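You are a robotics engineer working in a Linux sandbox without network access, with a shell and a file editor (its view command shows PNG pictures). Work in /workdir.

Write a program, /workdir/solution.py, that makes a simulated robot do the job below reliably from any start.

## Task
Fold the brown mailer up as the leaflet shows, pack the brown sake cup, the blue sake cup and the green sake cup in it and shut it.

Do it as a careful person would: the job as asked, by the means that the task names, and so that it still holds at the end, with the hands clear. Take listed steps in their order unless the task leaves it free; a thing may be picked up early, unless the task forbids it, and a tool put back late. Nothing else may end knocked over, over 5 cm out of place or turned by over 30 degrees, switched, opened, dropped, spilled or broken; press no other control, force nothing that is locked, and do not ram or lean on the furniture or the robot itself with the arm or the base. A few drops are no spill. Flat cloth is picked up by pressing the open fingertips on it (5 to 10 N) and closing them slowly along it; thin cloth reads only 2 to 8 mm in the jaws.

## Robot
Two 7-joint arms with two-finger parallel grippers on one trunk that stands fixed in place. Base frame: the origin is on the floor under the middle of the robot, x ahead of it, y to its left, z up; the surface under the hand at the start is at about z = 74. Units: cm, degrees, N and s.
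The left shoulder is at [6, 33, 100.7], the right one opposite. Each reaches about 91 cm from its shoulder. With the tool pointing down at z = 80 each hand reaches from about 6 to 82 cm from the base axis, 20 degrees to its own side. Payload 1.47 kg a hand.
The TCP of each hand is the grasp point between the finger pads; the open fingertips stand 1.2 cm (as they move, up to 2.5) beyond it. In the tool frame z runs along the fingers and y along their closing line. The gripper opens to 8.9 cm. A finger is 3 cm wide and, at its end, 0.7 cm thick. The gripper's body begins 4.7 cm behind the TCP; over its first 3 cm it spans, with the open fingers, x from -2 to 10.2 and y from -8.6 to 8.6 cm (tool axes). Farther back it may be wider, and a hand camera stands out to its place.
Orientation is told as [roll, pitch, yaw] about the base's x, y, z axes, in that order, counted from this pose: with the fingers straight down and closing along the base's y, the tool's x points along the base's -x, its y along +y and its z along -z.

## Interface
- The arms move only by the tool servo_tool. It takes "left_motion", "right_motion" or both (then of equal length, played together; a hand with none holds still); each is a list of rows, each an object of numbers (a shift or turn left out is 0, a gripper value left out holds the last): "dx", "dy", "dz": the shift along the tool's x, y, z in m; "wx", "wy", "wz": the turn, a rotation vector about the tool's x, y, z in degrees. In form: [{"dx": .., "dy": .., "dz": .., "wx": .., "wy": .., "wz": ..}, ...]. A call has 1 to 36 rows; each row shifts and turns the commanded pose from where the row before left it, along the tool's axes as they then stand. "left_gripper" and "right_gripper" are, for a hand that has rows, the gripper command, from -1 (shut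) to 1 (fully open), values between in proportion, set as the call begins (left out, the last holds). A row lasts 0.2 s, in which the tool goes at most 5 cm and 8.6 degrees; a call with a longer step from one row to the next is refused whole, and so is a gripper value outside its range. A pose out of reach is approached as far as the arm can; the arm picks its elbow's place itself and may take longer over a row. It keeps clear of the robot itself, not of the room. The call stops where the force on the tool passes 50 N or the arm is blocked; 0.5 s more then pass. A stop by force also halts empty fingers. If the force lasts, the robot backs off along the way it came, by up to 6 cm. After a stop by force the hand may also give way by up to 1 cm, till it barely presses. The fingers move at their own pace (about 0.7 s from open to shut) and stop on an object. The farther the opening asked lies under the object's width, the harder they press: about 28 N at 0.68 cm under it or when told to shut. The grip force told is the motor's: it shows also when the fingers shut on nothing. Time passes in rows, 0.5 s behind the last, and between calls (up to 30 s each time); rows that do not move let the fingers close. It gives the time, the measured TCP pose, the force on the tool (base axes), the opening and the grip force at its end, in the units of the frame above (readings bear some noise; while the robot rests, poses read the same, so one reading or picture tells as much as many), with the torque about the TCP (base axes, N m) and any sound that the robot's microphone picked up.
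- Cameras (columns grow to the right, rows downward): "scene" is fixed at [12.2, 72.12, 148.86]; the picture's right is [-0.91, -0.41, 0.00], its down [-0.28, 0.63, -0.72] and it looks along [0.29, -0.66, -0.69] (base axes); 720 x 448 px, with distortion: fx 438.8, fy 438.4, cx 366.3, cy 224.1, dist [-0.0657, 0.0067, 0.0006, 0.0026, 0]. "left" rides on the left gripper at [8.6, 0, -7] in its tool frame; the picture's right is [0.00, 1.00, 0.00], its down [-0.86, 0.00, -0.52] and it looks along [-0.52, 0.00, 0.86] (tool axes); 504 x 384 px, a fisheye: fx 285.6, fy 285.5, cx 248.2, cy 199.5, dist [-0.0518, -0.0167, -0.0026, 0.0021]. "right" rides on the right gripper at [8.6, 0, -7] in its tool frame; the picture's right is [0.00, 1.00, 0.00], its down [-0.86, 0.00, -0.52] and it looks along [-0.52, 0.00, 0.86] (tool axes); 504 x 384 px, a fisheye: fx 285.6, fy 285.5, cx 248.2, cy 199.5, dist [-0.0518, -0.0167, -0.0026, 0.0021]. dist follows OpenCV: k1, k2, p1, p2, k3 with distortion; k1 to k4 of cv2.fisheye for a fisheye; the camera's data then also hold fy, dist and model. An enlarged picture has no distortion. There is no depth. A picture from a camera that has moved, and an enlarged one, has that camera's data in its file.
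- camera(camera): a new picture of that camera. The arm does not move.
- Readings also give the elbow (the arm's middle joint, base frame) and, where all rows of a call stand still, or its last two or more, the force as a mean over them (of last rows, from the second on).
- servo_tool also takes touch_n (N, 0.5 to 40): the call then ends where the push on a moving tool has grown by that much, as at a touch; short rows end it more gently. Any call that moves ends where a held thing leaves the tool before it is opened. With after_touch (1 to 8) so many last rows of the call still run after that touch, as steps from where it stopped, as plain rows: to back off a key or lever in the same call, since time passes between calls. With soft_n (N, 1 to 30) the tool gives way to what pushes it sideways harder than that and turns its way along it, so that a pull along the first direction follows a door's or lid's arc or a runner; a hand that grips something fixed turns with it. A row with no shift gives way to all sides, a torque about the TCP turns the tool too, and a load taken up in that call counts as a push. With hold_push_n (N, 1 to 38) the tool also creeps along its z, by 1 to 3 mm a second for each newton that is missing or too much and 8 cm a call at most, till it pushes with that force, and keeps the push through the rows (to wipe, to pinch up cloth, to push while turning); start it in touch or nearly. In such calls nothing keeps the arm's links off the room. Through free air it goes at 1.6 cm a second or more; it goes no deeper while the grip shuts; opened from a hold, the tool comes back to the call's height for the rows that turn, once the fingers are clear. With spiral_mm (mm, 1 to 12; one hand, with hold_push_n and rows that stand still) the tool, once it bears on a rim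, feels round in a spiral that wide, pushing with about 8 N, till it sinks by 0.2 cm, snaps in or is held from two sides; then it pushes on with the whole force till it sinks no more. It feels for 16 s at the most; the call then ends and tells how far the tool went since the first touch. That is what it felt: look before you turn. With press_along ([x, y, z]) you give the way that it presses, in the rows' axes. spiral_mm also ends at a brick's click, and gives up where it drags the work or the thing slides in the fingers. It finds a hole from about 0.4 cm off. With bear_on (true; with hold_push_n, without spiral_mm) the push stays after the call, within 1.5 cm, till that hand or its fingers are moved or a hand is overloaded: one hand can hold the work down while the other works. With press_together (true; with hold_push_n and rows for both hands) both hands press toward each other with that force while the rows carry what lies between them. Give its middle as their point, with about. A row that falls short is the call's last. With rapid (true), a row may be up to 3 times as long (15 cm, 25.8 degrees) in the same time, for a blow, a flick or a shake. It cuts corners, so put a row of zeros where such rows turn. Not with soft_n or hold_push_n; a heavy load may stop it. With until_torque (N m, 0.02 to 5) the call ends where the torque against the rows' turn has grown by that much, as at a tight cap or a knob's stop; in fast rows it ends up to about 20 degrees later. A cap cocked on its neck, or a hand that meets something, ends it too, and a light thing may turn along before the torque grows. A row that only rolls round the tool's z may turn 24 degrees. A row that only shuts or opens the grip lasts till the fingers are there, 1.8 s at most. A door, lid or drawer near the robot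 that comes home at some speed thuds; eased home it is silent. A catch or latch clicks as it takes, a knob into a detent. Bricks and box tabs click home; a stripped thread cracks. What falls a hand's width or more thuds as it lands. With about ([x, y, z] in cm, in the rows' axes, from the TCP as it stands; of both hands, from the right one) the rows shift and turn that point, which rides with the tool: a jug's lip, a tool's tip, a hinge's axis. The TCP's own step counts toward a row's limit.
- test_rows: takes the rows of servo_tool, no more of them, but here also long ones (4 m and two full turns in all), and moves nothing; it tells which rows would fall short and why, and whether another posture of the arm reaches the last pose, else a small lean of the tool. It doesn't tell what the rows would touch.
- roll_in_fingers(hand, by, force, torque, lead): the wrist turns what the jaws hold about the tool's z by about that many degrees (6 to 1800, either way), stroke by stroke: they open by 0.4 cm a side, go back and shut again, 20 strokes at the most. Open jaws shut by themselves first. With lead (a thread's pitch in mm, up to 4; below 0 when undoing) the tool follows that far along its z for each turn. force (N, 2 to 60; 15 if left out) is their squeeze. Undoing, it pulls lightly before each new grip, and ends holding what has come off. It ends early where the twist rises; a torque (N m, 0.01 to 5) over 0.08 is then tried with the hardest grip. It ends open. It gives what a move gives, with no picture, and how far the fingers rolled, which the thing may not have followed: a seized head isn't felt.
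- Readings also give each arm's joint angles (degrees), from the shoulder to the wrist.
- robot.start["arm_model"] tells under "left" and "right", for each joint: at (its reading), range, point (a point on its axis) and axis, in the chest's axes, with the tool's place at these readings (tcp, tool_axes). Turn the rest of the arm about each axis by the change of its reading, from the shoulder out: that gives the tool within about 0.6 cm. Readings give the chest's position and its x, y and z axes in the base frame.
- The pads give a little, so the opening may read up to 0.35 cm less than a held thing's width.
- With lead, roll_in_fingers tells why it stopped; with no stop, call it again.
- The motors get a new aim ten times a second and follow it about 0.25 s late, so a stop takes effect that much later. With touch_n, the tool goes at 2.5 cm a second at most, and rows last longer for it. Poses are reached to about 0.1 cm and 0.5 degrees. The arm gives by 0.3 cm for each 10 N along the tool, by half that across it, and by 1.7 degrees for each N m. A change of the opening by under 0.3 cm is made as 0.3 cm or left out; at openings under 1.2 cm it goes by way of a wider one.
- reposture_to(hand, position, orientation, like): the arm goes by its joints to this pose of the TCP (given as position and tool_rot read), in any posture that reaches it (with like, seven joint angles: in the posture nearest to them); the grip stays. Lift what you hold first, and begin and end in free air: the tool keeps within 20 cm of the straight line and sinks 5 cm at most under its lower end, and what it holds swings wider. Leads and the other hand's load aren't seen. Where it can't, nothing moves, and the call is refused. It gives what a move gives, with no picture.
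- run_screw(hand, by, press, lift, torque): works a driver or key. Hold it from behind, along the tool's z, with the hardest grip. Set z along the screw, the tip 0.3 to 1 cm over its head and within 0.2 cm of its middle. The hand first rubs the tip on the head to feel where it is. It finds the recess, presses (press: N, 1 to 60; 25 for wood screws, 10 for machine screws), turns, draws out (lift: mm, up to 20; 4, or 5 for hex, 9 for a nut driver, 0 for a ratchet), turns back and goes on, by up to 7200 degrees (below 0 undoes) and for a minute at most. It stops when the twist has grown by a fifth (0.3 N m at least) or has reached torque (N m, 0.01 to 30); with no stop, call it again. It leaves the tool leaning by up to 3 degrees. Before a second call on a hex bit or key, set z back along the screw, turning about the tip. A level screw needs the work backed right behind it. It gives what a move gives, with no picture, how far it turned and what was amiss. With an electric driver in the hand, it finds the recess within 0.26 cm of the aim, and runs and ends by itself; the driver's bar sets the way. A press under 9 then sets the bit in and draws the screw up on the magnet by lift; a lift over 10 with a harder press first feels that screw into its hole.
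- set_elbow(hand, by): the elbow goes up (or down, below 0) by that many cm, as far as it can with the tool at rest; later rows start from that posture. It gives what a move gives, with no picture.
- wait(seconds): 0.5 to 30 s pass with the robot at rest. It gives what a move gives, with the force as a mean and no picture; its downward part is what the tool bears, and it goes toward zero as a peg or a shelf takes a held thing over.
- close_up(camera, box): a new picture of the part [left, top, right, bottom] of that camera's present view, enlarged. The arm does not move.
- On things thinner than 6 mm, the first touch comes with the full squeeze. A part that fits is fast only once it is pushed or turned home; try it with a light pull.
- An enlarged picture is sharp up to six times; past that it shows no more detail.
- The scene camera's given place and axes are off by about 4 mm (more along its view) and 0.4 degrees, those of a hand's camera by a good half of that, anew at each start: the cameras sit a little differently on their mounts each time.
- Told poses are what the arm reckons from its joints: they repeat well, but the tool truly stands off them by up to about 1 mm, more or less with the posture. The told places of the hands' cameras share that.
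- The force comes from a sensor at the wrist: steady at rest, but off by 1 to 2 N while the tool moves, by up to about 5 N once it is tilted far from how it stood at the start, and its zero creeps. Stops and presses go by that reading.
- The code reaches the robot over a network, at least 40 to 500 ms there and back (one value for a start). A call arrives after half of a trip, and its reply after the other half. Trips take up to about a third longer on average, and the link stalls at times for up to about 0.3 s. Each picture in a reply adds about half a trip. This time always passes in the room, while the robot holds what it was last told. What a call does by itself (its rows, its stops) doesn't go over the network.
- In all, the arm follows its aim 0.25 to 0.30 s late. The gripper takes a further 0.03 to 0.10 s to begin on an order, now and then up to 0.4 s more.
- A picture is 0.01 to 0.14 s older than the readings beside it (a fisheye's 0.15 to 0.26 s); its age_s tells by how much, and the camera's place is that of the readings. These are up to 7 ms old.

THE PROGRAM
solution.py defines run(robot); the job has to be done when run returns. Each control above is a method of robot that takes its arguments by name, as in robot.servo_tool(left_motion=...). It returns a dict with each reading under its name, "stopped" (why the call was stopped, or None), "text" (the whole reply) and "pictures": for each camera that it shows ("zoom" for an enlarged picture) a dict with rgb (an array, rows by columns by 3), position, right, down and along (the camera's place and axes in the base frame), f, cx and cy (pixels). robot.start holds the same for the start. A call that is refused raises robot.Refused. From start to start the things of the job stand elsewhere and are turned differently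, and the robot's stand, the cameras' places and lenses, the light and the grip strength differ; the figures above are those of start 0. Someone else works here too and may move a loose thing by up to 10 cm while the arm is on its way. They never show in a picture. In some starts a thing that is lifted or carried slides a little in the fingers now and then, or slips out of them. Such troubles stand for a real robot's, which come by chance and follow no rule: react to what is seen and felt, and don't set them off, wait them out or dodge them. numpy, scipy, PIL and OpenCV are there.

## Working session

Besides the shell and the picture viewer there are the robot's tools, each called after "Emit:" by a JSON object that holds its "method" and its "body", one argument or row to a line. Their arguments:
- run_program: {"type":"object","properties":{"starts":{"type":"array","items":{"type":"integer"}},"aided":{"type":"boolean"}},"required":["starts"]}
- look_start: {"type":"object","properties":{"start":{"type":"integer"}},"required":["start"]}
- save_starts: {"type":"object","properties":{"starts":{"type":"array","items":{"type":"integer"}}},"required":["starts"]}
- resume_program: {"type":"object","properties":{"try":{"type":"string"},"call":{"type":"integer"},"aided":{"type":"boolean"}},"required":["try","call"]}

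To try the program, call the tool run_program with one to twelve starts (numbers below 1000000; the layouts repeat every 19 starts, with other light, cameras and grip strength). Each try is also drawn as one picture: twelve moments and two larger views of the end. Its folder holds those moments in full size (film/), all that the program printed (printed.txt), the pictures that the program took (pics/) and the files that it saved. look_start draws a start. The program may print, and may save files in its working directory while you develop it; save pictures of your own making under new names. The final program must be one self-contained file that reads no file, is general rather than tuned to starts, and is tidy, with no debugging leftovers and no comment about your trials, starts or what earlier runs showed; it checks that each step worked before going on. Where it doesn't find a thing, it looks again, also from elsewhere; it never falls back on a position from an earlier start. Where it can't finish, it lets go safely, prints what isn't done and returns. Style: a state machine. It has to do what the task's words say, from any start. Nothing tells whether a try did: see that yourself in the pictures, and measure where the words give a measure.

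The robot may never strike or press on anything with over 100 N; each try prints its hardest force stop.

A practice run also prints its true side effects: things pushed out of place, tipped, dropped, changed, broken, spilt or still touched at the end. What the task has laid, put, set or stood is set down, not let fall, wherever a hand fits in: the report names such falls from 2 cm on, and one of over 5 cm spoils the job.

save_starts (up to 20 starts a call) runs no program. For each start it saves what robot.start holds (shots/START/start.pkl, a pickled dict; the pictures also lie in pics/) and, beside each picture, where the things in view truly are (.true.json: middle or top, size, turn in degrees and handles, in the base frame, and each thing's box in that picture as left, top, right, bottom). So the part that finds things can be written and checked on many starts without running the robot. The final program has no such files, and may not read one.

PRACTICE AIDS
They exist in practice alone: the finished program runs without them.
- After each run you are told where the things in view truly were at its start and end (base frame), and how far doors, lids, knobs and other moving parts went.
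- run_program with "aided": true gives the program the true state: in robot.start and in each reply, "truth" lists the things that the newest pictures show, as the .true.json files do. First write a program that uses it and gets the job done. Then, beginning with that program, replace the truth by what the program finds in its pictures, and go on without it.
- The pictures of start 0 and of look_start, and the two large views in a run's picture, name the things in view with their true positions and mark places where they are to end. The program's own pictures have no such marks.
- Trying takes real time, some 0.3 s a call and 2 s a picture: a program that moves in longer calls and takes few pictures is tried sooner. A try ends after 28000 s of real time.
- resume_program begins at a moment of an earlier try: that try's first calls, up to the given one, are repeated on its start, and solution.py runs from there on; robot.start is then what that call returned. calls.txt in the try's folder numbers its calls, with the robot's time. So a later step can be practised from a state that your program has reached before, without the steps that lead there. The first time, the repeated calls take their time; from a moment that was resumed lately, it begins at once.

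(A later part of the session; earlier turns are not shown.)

```bash
cd /workdir && wc -l dev/*.py && cat mk.sh sim.sh
```

```text
    66 dev/aid.py
   187 dev/core.py
   151 dev/core_old.py
    14 dev/data.py
     5 dev/ed.py
    32 dev/final.py
    20 dev/ik.py
   115 dev/job.py
    10 dev/jt.py
    49 dev/model.py
    18 dev/offline.py
    17 dev/replay.py
     2 dev/run.py
   250 dev/sight.py
    11 dev/sim.py
   220 dev/standin.py
   583 dev/steps.py
   445 dev/steps_old.py
    15 dev/vt.py
  2210 total
#!/bin/bash
# builds the dev solution.py from the parts and the run() given on stdin
cd /workdir; cat dev/core.py dev/model.py dev/sight.py dev/steps.py dev/job.py dev/aid.py - > solution.py
#!/bin/bash
cd /workdir; ./mk.sh < ${2:-dev/run.py}
python3 -c "import sys; sys.path.insert(0,'dev'); import sim; sim.go($1)" 2>&1 | sed -E 's/[lr].pad[pm]\|[A-Za-z]+=([0-9]|[12][0-9])\.[0-9] //g; s/touch: //; s/np.float64//g' | grep -v '^   F'
```

```bash
cd /workdir && cat dev/core.py dev/job.py
```

```text
from collections import namedtuple
from functools import partial

import numpy as np
import cv2
from scipy.ndimage import map_coordinates
from scipy.optimize import approx_fprime, least_squares
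from scipy.spatial.transform import Rotation as Rot

TABLE = 74.0
DOWN = np.diag([-1.0, 1.0, -1.0])      # tool axes with the fingers straight down
FULL = 8.9                             # widest opening
HANDS = ('left', 'right')
SIDE = {'left': 1, 'right': -1}
OTHER = {'left': 'right', 'right': 'left'}


class Failed(Exception):
    """A step did not work."""


def vec(*values):
    return np.array(values, float)


def sin(angle):
    return np.sin(np.radians(angle))


def cos(angle):
    return np.cos(np.radians(angle))


def turn(*rotvec):
    return Rot.from_rotvec(rotvec, degrees=True).as_matrix()


def sweep(first, last, step=6.0):
    return np.linspace(first, last, int(np.ceil(abs(last - first) / step)) + 1)


def heading(angle):
    return vec(cos(angle), sin(angle))


def raised(pose, by):
    return pose[0] + vec(0, 0, by), pose[1]


def drawn_back(pose, by):
    return pose[0] - by * pose[1][:, 2], pose[1]


def yaw_and_lean(hand, axes):
    """Splits a tool's orientation; the yaw is counted within the range of that hand's wrist."""
    lean = Rot.align_vectors([-axes[:, 2]], [[0, 0, 1]])[0]
    flat = lean.as_matrix().T @ axes @ DOWN
    yaw = SIDE[hand] * np.degrees(np.arctan2(flat[1, 0], flat[0, 0]))
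    return SIDE[hand] * ((yaw + 40) % 360 - 40), lean.as_rotvec(degrees=True)


def tip_length(opening):
    """How far the fingertips stand beyond the TCP."""
    return np.sqrt(5.5 ** 2 - (opening / 2 - 0.9) ** 2) - 3.0


class Frame:
    """A place on the table: u ahead, v to the left, z up."""

    def __init__(self, x, y, yaw):
        self.origin, self.yaw = vec(x, y, TABLE), yaw
        self.axes = turn(0, 0, yaw)

    def point(self, uvz):
        return self.origin + np.asarray(uvz, float) @ self.axes.T

    def local(self, xyz):
        return (np.asarray(xyz, float) - self.origin) @ self.axes

    def pose(self, uvz, yaw=0, lean=(0, 0), opening=0.0, at=(0, 0, 0)):
        """The tool pose that puts the gripper's point `at` (tool axes, from the middle of the
        fingertips) on `uvz`, with the hand leaning toward +u and +v by `lean` degrees."""
        axes = self.axes @ turn(-lean[1], lean[0], 0) @ turn(0, 0, yaw) @ DOWN
        return self.point(uvz) - axes @ (vec(*at) + vec(0, 0, tip_length(opening))), axes


class Arms:
    """Turns lists of poses into servo rows and keeps track of the commanded poses."""

    def __init__(self, robot):
        self.robot, self.reading = robot, robot.start
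        self.aim = {hand: self.pose(hand) for hand in HANDS}
        self.clicks = 0
        self.log = None

    def pose(self, hand):
        angles = self.reading[hand + '_tool_rot']
        return (vec(*self.reading[hand + '_position']),
                Rot.from_euler('xyz', angles, degrees=True).as_matrix() @ DOWN)

    def force(self, hand):
        return vec(*self.reading[hand + '_contact_force'])

    def opening(self, hand):
        return self.reading[hand + '_opening']

    def is_near(self, hand, pose, slack):
        place, axes = self.pose(hand)
        return max(np.linalg.norm(place - pose[0]), 14 * Rot.from_matrix(axes.T @ pose[1]).magnitude()) < slack

    def move(self, hand, way, opening=None, step=4.0, **options):
        return self.move_both({hand: way}, {hand: opening}, step, **options)

    def move_both(self, ways, openings, step=4.0, carrying=False, **options):
        """Plays the ways together. Returns whether a touch that was asked for has ended them."""
        before = dict(self.aim)
        counts = np.max([self._counts(hand, way, step) for hand, way in ways.items()], axis=0)
        rows = {hand: self._rows(hand, way, counts) for hand, way in ways.items()}
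        grips = {hand + '_gripper': float(np.clip(2 * width / FULL - 1, -1, 1))
                 for hand, width in openings.items() if width is not None}
        for first in range(0, counts.sum(), 36):
            motions = {hand + '_motion': rows[hand][first:first + 36] for hand in ways}
            try:
                self.reading = self.robot.servo_tool(**motions, **grips, **options)
            except self.robot.Refused as refusal:
                self.aim = {hand: self.pose(hand) for hand in HANDS}
                raise Failed(f'a move was refused: {refusal}') from refusal
            self.clicks += 'click' in self.reading['text']
            if self.reading['stopped']:
                break
        stopped = self.reading['stopped'] or ''
        for hand, way in ways.items():
            self.aim[hand] = self.pose(hand) if stopped or 'hold_push_n' in options else way[-1]
        if self.log: self.log(ways)
        for hand in ways:
            if not self.is_near(hand, self.aim[hand], 3.2):
                self.aim[hand] = self.pose(hand)
                raise Failed(f'the {hand} hand does not reach its place')
        if not stopped or 'as much as was asked' in stopped:
            return bool(stopped)
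        self.aim = {hand: self.pose(hand) for hand in HANDS}
        if carrying or 'left the tool' not in stopped:
            raise Failed('the arm was stopped: ' + stopped)
        for hand in set(HANDS) - set(ways):
            self.move(hand, [before[hand]])
        return self.move_both(self._rest(ways, before), openings, step, **options)

    def _rest(self, ways, before):
        """What is left of interrupted ways."""
        hand, way = next(iter(ways.items()))
        places = [place for place, _ in [before[hand]] + way]
        here = self.aim[hand][0]
        detours = [np.linalg.norm(here - p) + np.linalg.norm(q - here) - np.linalg.norm(q - p)
                   for p, q in zip(places, places[1:])]
        return {hand: way[int(np.argmin(detours)):] for hand, way in ways.items()}

    def settle(self, hand):
        """In free air: takes out what the commanded pose has strayed from its record."""
        goal = self.aim[hand]
        for slack in (0.2, 0.5):
            if self.is_near(hand, goal, slack):
                return
            self.aim[hand] = self.pose(hand)
            self.move(hand, [goal])
        raise Failed(f'the {hand} hand does not reach its place')

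    def grip(self, hand, opening):
        self.move(hand, [self.aim[hand]] * 3, opening)

    def _counts(self, hand, way, step):
        counts = []
        for (p, P), (q, Q) in zip([self.aim[hand]] + way, way):
            twist, length = Rot.from_matrix(P.T @ Q).as_rotvec(degrees=True), np.linalg.norm(q - p)
            most = 23.0 if length < 1e-6 and np.hypot(*twist[:2]) < 1e-6 else 8.4
            counts.append(max(1, int(np.ceil(max(length / step, np.linalg.norm(twist) / most)))))
        return counts

    def _rows(self, hand, way, counts):
        rows = []
        for (p, P), (q, Q), count in zip([self.aim[hand]] + way, way, counts):
            twist = Rot.from_matrix(P.T @ Q).as_rotvec(degrees=True) / count
            for _ in range(count):
                shift = P.T @ (q - p) / count / 100
                values = (round(float(value), 8) for value in (*shift, *twist))
                rows.append(dict(zip(('dx', 'dy', 'dz', 'wx', 'wy', 'wz'), values)))
                P = P @ turn(*twist)
        return rows


State = namedtuple('State', 'name place act usual done')

FLAT_PLACE, RIGHT_PLACE, LEFT_PLACE, PACK_PLACE = (35.5, 15.5), (42, 20), (46, 6), (42, 7)
VIEWPOINTS = ((-2, 16, 30, 14), (5, 13, 36, 8), (-6, 19, 33, 16))   # ahead, aside, up and lean of the hands
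TRIES = 3


class Job(Steps):
    """The state machine: look; if the state's goal is met go on, else act and look again."""

    def __init__(self, robot):
        super().__init__(robot)
        self.states = list(self.plan())

    def plan(self):
        """The states, in the leaflet's order. Each tells the angles that its creases usually spring back to."""
        def fold(name, place, act, usual, slack):
            return State(name, place, act, usual, lambda: all(self.folds[c] > a - slack for c, a in usual.items()))

        def lock(hand, place):
            parts = 'outer wall', 'wall top', 'inner wall', 'front ear', 'back ear'
            usual = dict.fromkeys(['front wall', 'back wall', *(f'{hand} {part}' for part in parts)], 89)
            return State(f'lock the {hand} inner wall', place, partial(self.lock_side, hand), usual,
                         lambda: hand in self.locked and self.folds[hand + ' outer wall'] > 83)

        def pack(cup):
            return State(f'pack the {cup.name} cup', PACK_PLACE, partial(self.pack, cup), {},
                         lambda: cup in self.packed)

        yield fold('fold up the front wall', FLAT_PLACE, self.fold_front_wall, {'front wall': 84}, 8)
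        yield fold('lift the tuck flap', FLAT_PLACE, self.lift_flap, {'flap': 30}, 13)
        yield fold('fold up the back wall', FLAT_PLACE, self.fold_back_wall, {'back wall': 80}, 13)
        for hand in HANDS:
            ears = {f'{hand} front ear': 82, f'{hand} back ear': 82}
            yield fold(f'fold in the {hand} ears', RIGHT_PLACE, partial(self.fold_ears, hand), ears, 25)
        for hand, place in (('right', RIGHT_PLACE), ('left', LEFT_PLACE)):
            wall = {f'{hand} outer wall': 50}
            yield fold(f'raise the {hand} outer wall', place, partial(self.raise_side, hand), wall, 17)
            yield lock(hand, place)
        yield from map(pack, CUPS)
        yield fold('fold the tuck flap', PACK_PLACE, self.crease_flap, {'flap': 80}, 12)
        for hand in ('right', 'left'):
            yield fold(f'fold the {hand} wing', PACK_PLACE, partial(self.fold_wing, hand), {f'{hand} wing': 95}, 15)
        yield fold('shut the lid', PACK_PLACE, self.shut_lid, {'lid': 91}, 4)

    def run(self):
        try:
            self.survey({})
            while self.states:
                self.work_at(self.states[0])
                self.states.pop(0)
        except Failed as trouble:
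            print(f'Stopped: {trouble}.')
            print('Not done:', '; '.join(state.name for state in self.states))

    def work_at(self, state):
        tries = slides = 0
        while not state.done():
            if tries == TRIES:
                raise Failed(f'could not {state.name}')
            usual = {}
            try:
                if self.is_at(state.place, 1.5 + 0.5 * slides):
                    tries, slides, usual = tries + 1, 0, state.usual
                    state.act()
                else:
                    slides += 1
                    tries += slides > TRIES
                    self.slide(Frame(*state.place, 0))
            except Failed as trouble:
                print(f'Trouble with "{state.name}": {trouble}.')
                self.insist(self.back_out)
            self.survey(usual)

    def is_at(self, place, slack):
        return np.linalg.norm(self.box.origin[:2] - place) < min(slack, 2.5) and abs(self.box.yaw) < 5

    def insist(self, action):
        """Repeats a move toward free air that was stopped."""
        for _ in range(TRIES - 1):
            try:
                return action()
            except Failed as trouble:
                print(f'Trouble in getting clear: {trouble}.')
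        return action()

    def clear_hands(self, viewpoint):
        """Lets go, and takes each hand to where its camera sees the whole mailer from that hand's side."""
        ahead, aside, up, lean = viewpoint
        middle = self.box.point((8 * cos(self.folds['back wall']), 0, 0))[:2] if self.box else MIDDLE
        for hand in sorted(HANDS, key=lambda hand: hand in self.pinching or hand in self.pressing):
            side = SIDE[hand]
            self.let_go(hand)
            self.travel(hand, Frame(*middle, 0).pose((ahead, aside * side, up), 270 * side, (0, lean * side), FULL))
        self.arms.move_both({hand: [self.arms.aim[hand]] * 3 for hand in HANDS}, dict.fromkeys(HANDS, FULL))

    def survey(self, usual):
        """Measures where the mailer is, how far its creases are folded and which cups stand in it."""
        for viewpoint in VIEWPOINTS:
            self.insist(partial(self.clear_hands, viewpoint))
            views = [self.eyes.view(hand) for hand in HANDS]
            if self.eyes.calibrated:
                shape = recognise(Shape([*self.box.origin[:2], self.box.yaw, *self.folds.values()]), usual, views)
            else:
                shape = self.eyes.find_blank(views)
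            if self.eyes.calibrated and shape.fit > 0.65:
                break
        else:
            raise Failed('the mailer is not to be seen')
        self.box, self.folds = shape.frame, shape.folds
        if len(self.locked) == 2:
            self.packed = dict(cups_in(self.box, views))
        self.note('survey %.2f' % shape.fit)
```

```bash
cd /workdir && sed -n 1,330p dev/steps.py
```

```text
class Hands:
    """Ways of getting about and of holding the mailer, which the steps of the job share."""

    def __init__(self, robot):
        self.robot = robot
        self.arms = Arms(robot)
        self.box = None
        self.folds = dict.fromkeys(CREASES, 0.0)
        self.pinching = {}
        self.pressing = {}
        self.note = lambda *a: None

    def travel(self, hand, pose, opening=None, height=HIGH):
        """Goes up, over and down to a pose. The wrist turns at the end that is farther from the other hand."""
        ends = [self.arms.aim[hand], pose]
        inward = SIDE[hand] * (ends[0][0][1] - pose[0][1]) > 0
        outer, inner = ends if inward else ends[::-1]
        (yaw0, lean0), (yaw1, lean1) = (yaw_and_lean(hand, axes) for _, axes in (outer, inner))
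        first, last = (vec(*place[:2], max(place[2], TABLE + height)) for place, _ in (outer, inner))
        middle = np.clip(45 * SIDE[hand], *sorted((yaw0, yaw1))) if abs(yaw1) < 45 else yaw1
        way = [(first, turn(*lean0) @ turn(0, 0, yaw) @ DOWN) for yaw in sweep(yaw0, middle, 90)]
        for share in (0.5, 1.0):
            axes = turn(*(lean0 + share * (lean1 - lean0))) @ turn(0, 0, middle + share * (yaw1 - middle)) @ DOWN
            way.append((first + share * (last - first), axes))
        way = way if inward else way[::-1]
        self.arms.move(hand, way + [raised(pose, min(0.8, way[-1][0][2] - pose[0][2])), pose], opening)
        self.arms.settle(hand)

    def dwell(self, seconds):
        """Holds a fold still, so that the crease takes its set."""
        calls = int(np.ceil(seconds / 30))
        for _ in range(calls):
            self.robot.wait(seconds=seconds / calls)

    def press(self, hand, pose, push):
        """Holds the card down, from a pose that just touches it, with this push (box axes, N)."""
        arms = self.arms
        arms.move(hand, [raised(pose, 1.0)], step=2.0)
        free = arms.force(hand)
        self.pressing[hand] = pose
        arms.move(hand, [raised(pose, -0.35)], step=0.15)
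        for _ in range(4):
            missing = self.box.axes @ vec(*push) + arms.force(hand) - free
            if np.linalg.norm(missing) < 3.0:
                return
            place, axes = arms.aim[hand]
            arms.move(hand, [(place + np.clip(missing / STIFFNESS, -0.6, 0.6), axes)])
        if (arms.force(hand) - free)[2] < 10:
            raise Failed('the holding hand found no support')

    def pinch(self, hand, way, release, retreat):
        """Goes this way and takes a panel between the fingers. The opening and the shifts to leave by are kept."""
        if self.arms.move(hand, way, step=2.0, touch_n=9.0):
            raise Failed('the fingers met something on their way to the card')
        self.pinching[hand] = release, retreat
        self.arms.grip(hand, 0.0)
        if not 0.05 < self.arms.opening(hand) < 0.6:
            raise Failed('the card is not between the fingers')

    def let_go(self, hand):
        if hand in self.pressing:
            pose = self.pressing.pop(hand)
            self.arms.move(hand, [pose, raised(pose, 0.3), drawn_back(pose, 3.0)], step=2.0)
        if hand in self.pinching:
            opening, back = self.pinching.pop(hand)
            self.arms.grip(hand, opening)
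            self.arms.move(hand, [(self.arms.aim[hand][0] + shift, self.arms.aim[hand][1]) for shift in back], step=3.0)

    def back_out(self):
        """After a mishap: the working hand leaves along its fingers, so that it lifts nothing."""
        arms = self.arms
        for hand in set(HANDS) - set(self.pinching) - set(self.pressing):
            if arms.aim[hand][0][2] < TABLE + HIGH - 4:
                if arms.opening(hand) > 0.1:
                    arms.grip(hand, arms.opening(hand) + 1.5)
                arms.move(hand, [drawn_back(arms.aim[hand], 8.0)], step=2.0)

    def front_grip(self, hand, wall=90, box=None, packed=False):
        """The pose that holds the front wall at this angle; in a packed box, above the cups and inside the wing."""
        box, side = box or self.box, SIDE[hand]
        v, z, lean = (2.8, 4.6, 10) if packed else (5, 3.3, 20)
        place, axes = box.pose((-BASE_U, v * side, z), 270 * side, (0, lean * side))
        crease, swing = box.point((-BASE_U, 0, HALF)), turn(*box.axes[:, 1] * (wall - 90))
        return crease + swing @ (place - crease), swing @ axes

    def hold_front(self, hand, packed=False):
        """Takes the front wall between the fingers, which also squares the box."""
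        place, axes = self.front_grip(hand, 85 if packed else 90, packed=packed)
        ahead = -self.box.axes[:, 0]
        sag = 0.0 if packed else np.clip(WALL * cos(self.folds['front wall']) - 1.0, 0, 2.0)
        above = -axes[:, 2] * (3.0 if packed else 5.0) + sag * ahead
        clear = above + ahead * (3.0 if packed else 0.0)
        self.travel(hand, (place + clear, axes), 3.0 if packed else 6.0)
        way = [(place + shift, axes) for shift in (above, sag * ahead, 0)]
        self.pinch(hand, way, 2.4 if packed else 5.0, [above, clear])

    def lid_grip(self, hand, wall):
        """The pose that holds the lid, across its wing, with the back wall at this angle."""
        box, side = self.box, SIDE[hand]
        place, axes = box.pose((BASE_U, 7.5 * side, 12.0), 270 * side, (0, 50 * side))
        crease, swing = box.point((BASE_U, 0, HALF)), turn(*box.axes[:, 1] * (90 - wall))
        return crease + swing @ (place - crease), swing @ axes

    def hold_lid(self, hand, first, last):
        """Takes the lid with the back wall at the first angle and turns the wall to the last."""
        pose = self.lid_grip(hand, first)
        self.travel(hand, drawn_back(pose, 7.5), 7.0)
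        self.pinch(hand, [pose], 5.0, [-7.0 * pose[1][:, 2]])
        self.arms.move(hand, [self.lid_grip(hand, wall) for wall in sweep(first, last, 4)])

    def hold_flat(self, hand, pose, opening, push):
        self.travel(hand, raised(pose, 2.0), opening)
        self.press(hand, pose, push)

    def hold_rim(self, hand):
        """Presses on the outer rim of a side wall, clear of the wing's way."""
        side = SIDE[hand]
        pose = self.box.pose((2.5, side * (BASE_V + HALF), WALL + CARD), 270 * side, (0, 24 * side), at=(-0.75, 0, 0))
        self.travel(hand, (pose[0] + self.box.axes @ (0, 4 * side, 1.5), pose[1]), 0.0)
        self.press(hand, pose, (0, 0, -20))

    def at_edge(self, edge, angle, back=0.0, below=0.0, lean=0.0):
        """The narrow side of the shut fingers on the free edge of a panel that stands at this angle."""
        out, slope = vec(*edge.out, 0), max(angle, 90)
        across, up = edge.length * heading(angle) - below * heading(slope) + (back, 0)
        inward = np.round(self.box.pose((0, 0, 0))[1].T @ self.box.axes @ -out)
        return self.box.pose(vec(*edge.hinge, up) + across * out, 0, lean * out[:2], at=1.5 * inward)

    def lift_edge(self, hand, edge):
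        """Raises a panel that lies flat: a fingertip pushes on its free edge and carries it up by friction.
        The first stroke leaves the edge a little above the table, so the second one holds better."""
        arms = self.arms
        outward = self.box.axes @ vec(*edge.out, 0)
        inward = np.round(self.at_edge(edge, 0)[1].T @ -outward).tolist()

        def stroke(first, last, push):
            rises = edge.length * (sin(sweep(first, last, 2.5)) - sin(first))
            arms.move(hand, [raised(arms.aim[hand], rise) for rise in [0, *rises]],
                      hold_push_n=push, press_along=inward)
            return np.linalg.norm(arms.force(hand) - free) > 1.5

        def follow(first, last, ease):
            shift = arms.aim[hand][0] - self.at_edge(edge, first)[0]
            way = [self.at_edge(edge, a, ease * (a - first) / (last - first)) for a in sweep(first, last, 5)]
            arms.move(hand, [(place + shift, axes) for place, axes in way], step=0.6)

        for attempt, push in enumerate((13, 11, 15, 12, 16, 12)):
            self.travel(hand, raised(self.at_edge(edge, 0, 1.2), 0.6), 0.0, height=3)
            free = arms.force(hand)
            way = [self.at_edge(edge, 0, 0.8, below) for below in sweep(-0.36, 0.04, 0.1)]
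            arms.move(hand, way + [self.at_edge(edge, 0, -0.6, 0.04)], step=0.3)
            error = (arms.pose(hand)[0] - self.at_edge(edge, 0)[0]) @ outward
            if (arms.force(hand) - free) @ outward < 1.5:
                raise Failed('the fingertip finds no edge')
            self.box.origin += outward * np.clip(error, -0.4, 0.8)
            self.note('lift edge %.2f %.1f' % (error, (arms.force(hand) - free) @ outward))
            done, held = False, stroke(0, 21, push)
            if held and attempt % 2 == 0:
                follow(21, 8, 0.4)
            elif held and stroke(21, 33, 10):
                follow(33, 50, 0.0)
                done = True
            self.note('lift %d %s %s' % (attempt, held, done))
            place, axes = arms.aim[hand]
            arms.move(hand, [(place + outward * ((self.at_edge(edge, 0, 2.0)[0] - place) @ outward), axes)], step=1.0)
            arms.aim[hand] = arms.pose(hand)
            if done:
                return
        raise Failed('the edge slips off the fingertip')

    def swing(self, edge, angle):
        """The pose that carries a panel at this angle, once its edge is off the table."""
        back = np.interp(angle, (45, 90), (-0.45, 0.0)) + HALF * sin(angle)
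        below = np.interp(angle, (45, 75), (0.55, 1.3))
        return self.at_edge(edge, angle, back, below, max(0, angle - 90) / 3)

    def swing_up(self, hand, edge, angle):
        self.travel(hand, self.at_edge(edge, 8, 1.2, 0.55), height=3)
        self.arms.move(hand, [self.swing(edge, a) for a in sweep(8, angle, 5)], step=0.8)


class Steps(Hands):
    """The manoeuvres. Each begins with both hands free and the mailer just seen."""

    def __init__(self, robot):
        super().__init__(robot)
        self.eyes = Eyes(robot)
        self.locked = set()            # the sides whose inner walls have clicked home
        self.packed = {}               # the places of the cups that stand in the mailer
        self.missed = 0                # how often the present cup could not be gripped

    def slide(self, goal):
        if self.folds['back wall'] < 30:
            return self.slide_blank(goal)
        hand, packed = 'left' if 20 < self.folds['right outer wall'] < 80 else 'right', len(self.locked) == 2
        self.hold_front(hand, packed)
        self.arms.move(hand, [self.front_grip(hand, 85 if packed else 90, goal, packed)], step=1.5)
        self.box = goal

    def slide_blank(self, goal):
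        """Slides the flat blank, a fingertip in each notch between ear and wing."""
        def cage(frame, hand, v, z):
            return frame.pose((12.3, SIDE[hand] * v, z), 270 * SIDE[hand], at=(-1.5, 0, 0))

        box, arms = self.box, self.arms
        for hand in HANDS:
            self.travel(hand, cage(box, hand, 12.6, 0.8), 0.0, height=15)
        arms.move_both({hand: [cage(box, hand, 12.6, -0.04)] for hand in HANDS}, {}, step=0.08)
        frames = [Frame(*(box.origin + share * (goal.origin - box.origin))[:2], box.yaw + share * (goal.yaw - box.yaw))
                  for share in np.linspace(0, 1, 7)]
        arms.move_both({hand: [cage(frame, hand, 11.5, -0.04) for frame in frames] for hand in HANDS}, {}, step=0.6)
        arms.move_both({hand: [cage(goal, hand, 12.6, 0.0), cage(goal, hand, 13, 6)] for hand in HANDS}, {}, step=2)
        self.box = goal

    def fold_front_wall(self):
        box, edge = self.box, Edge((-BASE_U, -2.8), (-1, 0), WALL)
        self.travel('right', self.at_edge(edge, 30, 2.5), 0.0, height=11)
        self.hold_flat('left', box.pose((2.6, 0, CARD), 180, (30, 0), FULL, (1.5, 0, 0)), FULL, (-6, 0, -25))
        if self.folds['front wall'] < 18:
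            self.lift_edge('right', edge)
        self.swing_up('right', edge, 141)
        self.dwell(45)
        self.note('front peak')
        way = [self.swing(edge, a) for a in sweep(135, 70, 5)]
        self.arms.move('right', way + [self.at_edge(edge, 60, 2)], step=1.5)
        self.let_go('left')

    def lift_flap(self):
        """Bends the tuck flap up a little, as a handle for the lid and the back wall."""
        box, edge = self.box, Edge((FLAP_U, 1), (1, 0), FLAP)
        self.travel('left', raised(self.at_edge(edge, 0, 1.2), 12), 0.0)
        self.hold_flat('right', box.pose((13.8, -2, CARD), -270, (0, -35), 3.0, (1.5, 0, 0)), 3.0, (6, 0, -25))
        self.lift_edge('left', edge)
        self.swing_up('left', edge, 65)
        self.arms.move('left', [self.swing(edge, 40), self.at_edge(edge, 30, 2.5)], step=2.0)
        self.let_go('right')

    def fold_back_wall(self):
        """Swings lid and back wall up by the tuck flap, then bends the wall past upright."""
        box, arms = self.box, self.arms

        def chain(angle, flap, reach):
            """The point on the outer face of wall, lid and flap this far from the back crease, and its slope."""
            bends = np.cumsum([angle, min(7.0, angle), flap])
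            runs = np.clip([reach, reach - WALL, reach - WALL - LID], 0, [WALL, LID, FLAP])
            slope = bends[runs > 0][-1]
            return runs @ heading(bends).T + HALF * heading(slope - 90), slope

        def hook(angle, flap, back=0.0):
            edge, slope = chain(angle, flap, WALL + LID + FLAP)
            lean = np.interp(angle, (0, 50), (12, 0))
            tip = edge - np.interp(slope, (30, 60), (1.7, 2.4)) * heading(max(slope, 90 - lean))
            return box.pose((BASE_U + tip[0] + back, -4, HALF + tip[1]), 270, (lean, 0), at=(0, -1.4, 0))

        def push(angle, reach, lean):
            tip = chain(angle, 0, reach)[0]
            return box.pose((BASE_U + tip[0], -4, HALF + tip[1]), 180, (lean, 0), at=(-1.5, 0, 0))

        self.hold_flat('right', box.pose((0, -17.6, CARD), -270, (0, -22), 7.4, (1.5, 0, 0)), 7.4, (0, 0, -24))
        if self.folds['back wall'] < 40:
            self.travel('left', hook(0, 25, 1.0), 0.0, height=16)
            way = [hook(0, flap) for flap in (25, 35, 45)]
            way += [hook(a, np.interp(a, (0, 10, 30, 90), (50, 55, 52, 45))) for a in sweep(2, 102, 4)]
            arms.move('left', way, step=1.5)
            self.dwell(15)
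            arms.move('left', [hook(a, 35) for a in sweep(95, 35, 4)] + [hook(35, 35, 3)], step=2.0)
            self.note('back let down')
        self.travel('left', box.pose((23, -4, 9.0), 180, (15, 0), at=(-1.5, 0, 0)), 0.0,
                    height=12 if self.folds['back wall'] < 40 else HIGH)
        swing = [push(a, 13, np.interp(a, (45, 70), (34, 20))) for a in sweep(38, 104, 8)]
        swing += [push(108, 9, 20), push(113, 5.2, 15)]
        arms.move('left', swing, step=2.0)
        arms.move('left', [push(a, 5.2, 10) for a in sweep(118, 141, 4)], step=1.0)
        self.dwell(45)
        self.note('back peak')
        way = [push(a, 5.2, 10) for a in sweep(137, 118, 4)] + swing[-1:-3:-1]
        arms.move('left', way + [push(a, 13, 20) for a in sweep(104, 60, 3)], step=1.0)
        self.let_go('right')

    def fold_ears(self, hand):
        """Pushes both ears of this hand's side round their creases and well past square."""
        side = SIDE[hand]

        def tip(end, lean, inward, v):
            lean = np.interp(inward, (0.4, 2.4), (lean, -6))
            uvz = end * (BASE_U - inward), side * v, 1.9 + max(inward, 0) / 6
            return self.box.pose(uvz, 90 * side, (end * lean, 54 * side))

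        self.hold_front(OTHER[hand])
        for end, lean, height in ((-1, -6, HIGH), (1, 12, 6)):
            self.travel(hand, tip(end, lean, -3.0, 16.5), 0.0, height)
            way = ((-3.0, 12.7), (-1.4, 12.7), (0.4, 12.5), (1.5, 11.8), (2.4, 10.8), (2.8, 9.8), (2.7, 7.4))
            self.arms.move(hand, [tip(end, lean, *point) for point in way], step=0.7)
            self.dwell(8)
            self.arms.move(hand, [tip(end, lean, 2.8, 16.5)], step=2.0)

    def raise_side(self, hand):
        """The holding hand tips the blank, so that a fingertip gets under the side's strip and swings it up."""
        arms, side, holder = self.arms, SIDE[hand], OTHER[hand]

        def tip(angle, radius):
            v, z = radius * heading(angle)
            return self.box.pose((-2.7, side * (BASE_V + v), z), 180, (0, 56 * side))

        self.hold_front(holder)
        self.travel(hand, tip(9.5, 15.5), 0.0, height=20)
        place, axes = self.front_grip(holder)
        roll, pivot = turn(*self.box.axes[:, 0] * 6 * side), self.box.origin
        arms.move(holder, [(pivot + roll @ (place - pivot) + vec(0, 0, 3.6), roll @ axes)], step=0.7)
        arms.move(hand, [tip(12, 11.8)], step=2.0)
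        arms.move(holder, [self.front_grip(holder, 87 if self.locked else 80)], step=0.7)
        way = [tip(a, np.interp(a, (12, 22, 35, 100), (11.8, 11.5, 10.9, 10.2))) for a in sweep(12, 102)]
        arms.move(hand, way, step=1.2)
        self.dwell(15)
        self.note('side up')
        arms.move(hand, [tip(a, 10.3) for a in sweep(96, 40)] + [tip(40, 15)], step=1.5)
        arms.move(holder, [self.front_grip(holder)], step=0.7)

    def straddle_side(self, hand, v, z, opening=0.0, tilt=0):
        """The pose with the outer fingertip's gripping face at v, leaning away from the lid and tilted outward."""
        side = SIDE[hand]
        u, lean = np.interp(z, (4, 8), (-0.8, -1.8)), np.interp(z, (3, 8), (-10, -24))
        yaw = side * np.interp(v - opening, (11, 17), (0, 15))
        return self.box.pose((u, side * v, z), yaw, (lean, side * tilt), opening, (0, side * opening / 2, 0))

    def roll_side(self, hand):
        """One finger rolls the inner wall down and out, against the other that backs the outer wall.
        For the first side the other hand keeps the back wall square, so that its ear is not in the way."""
```

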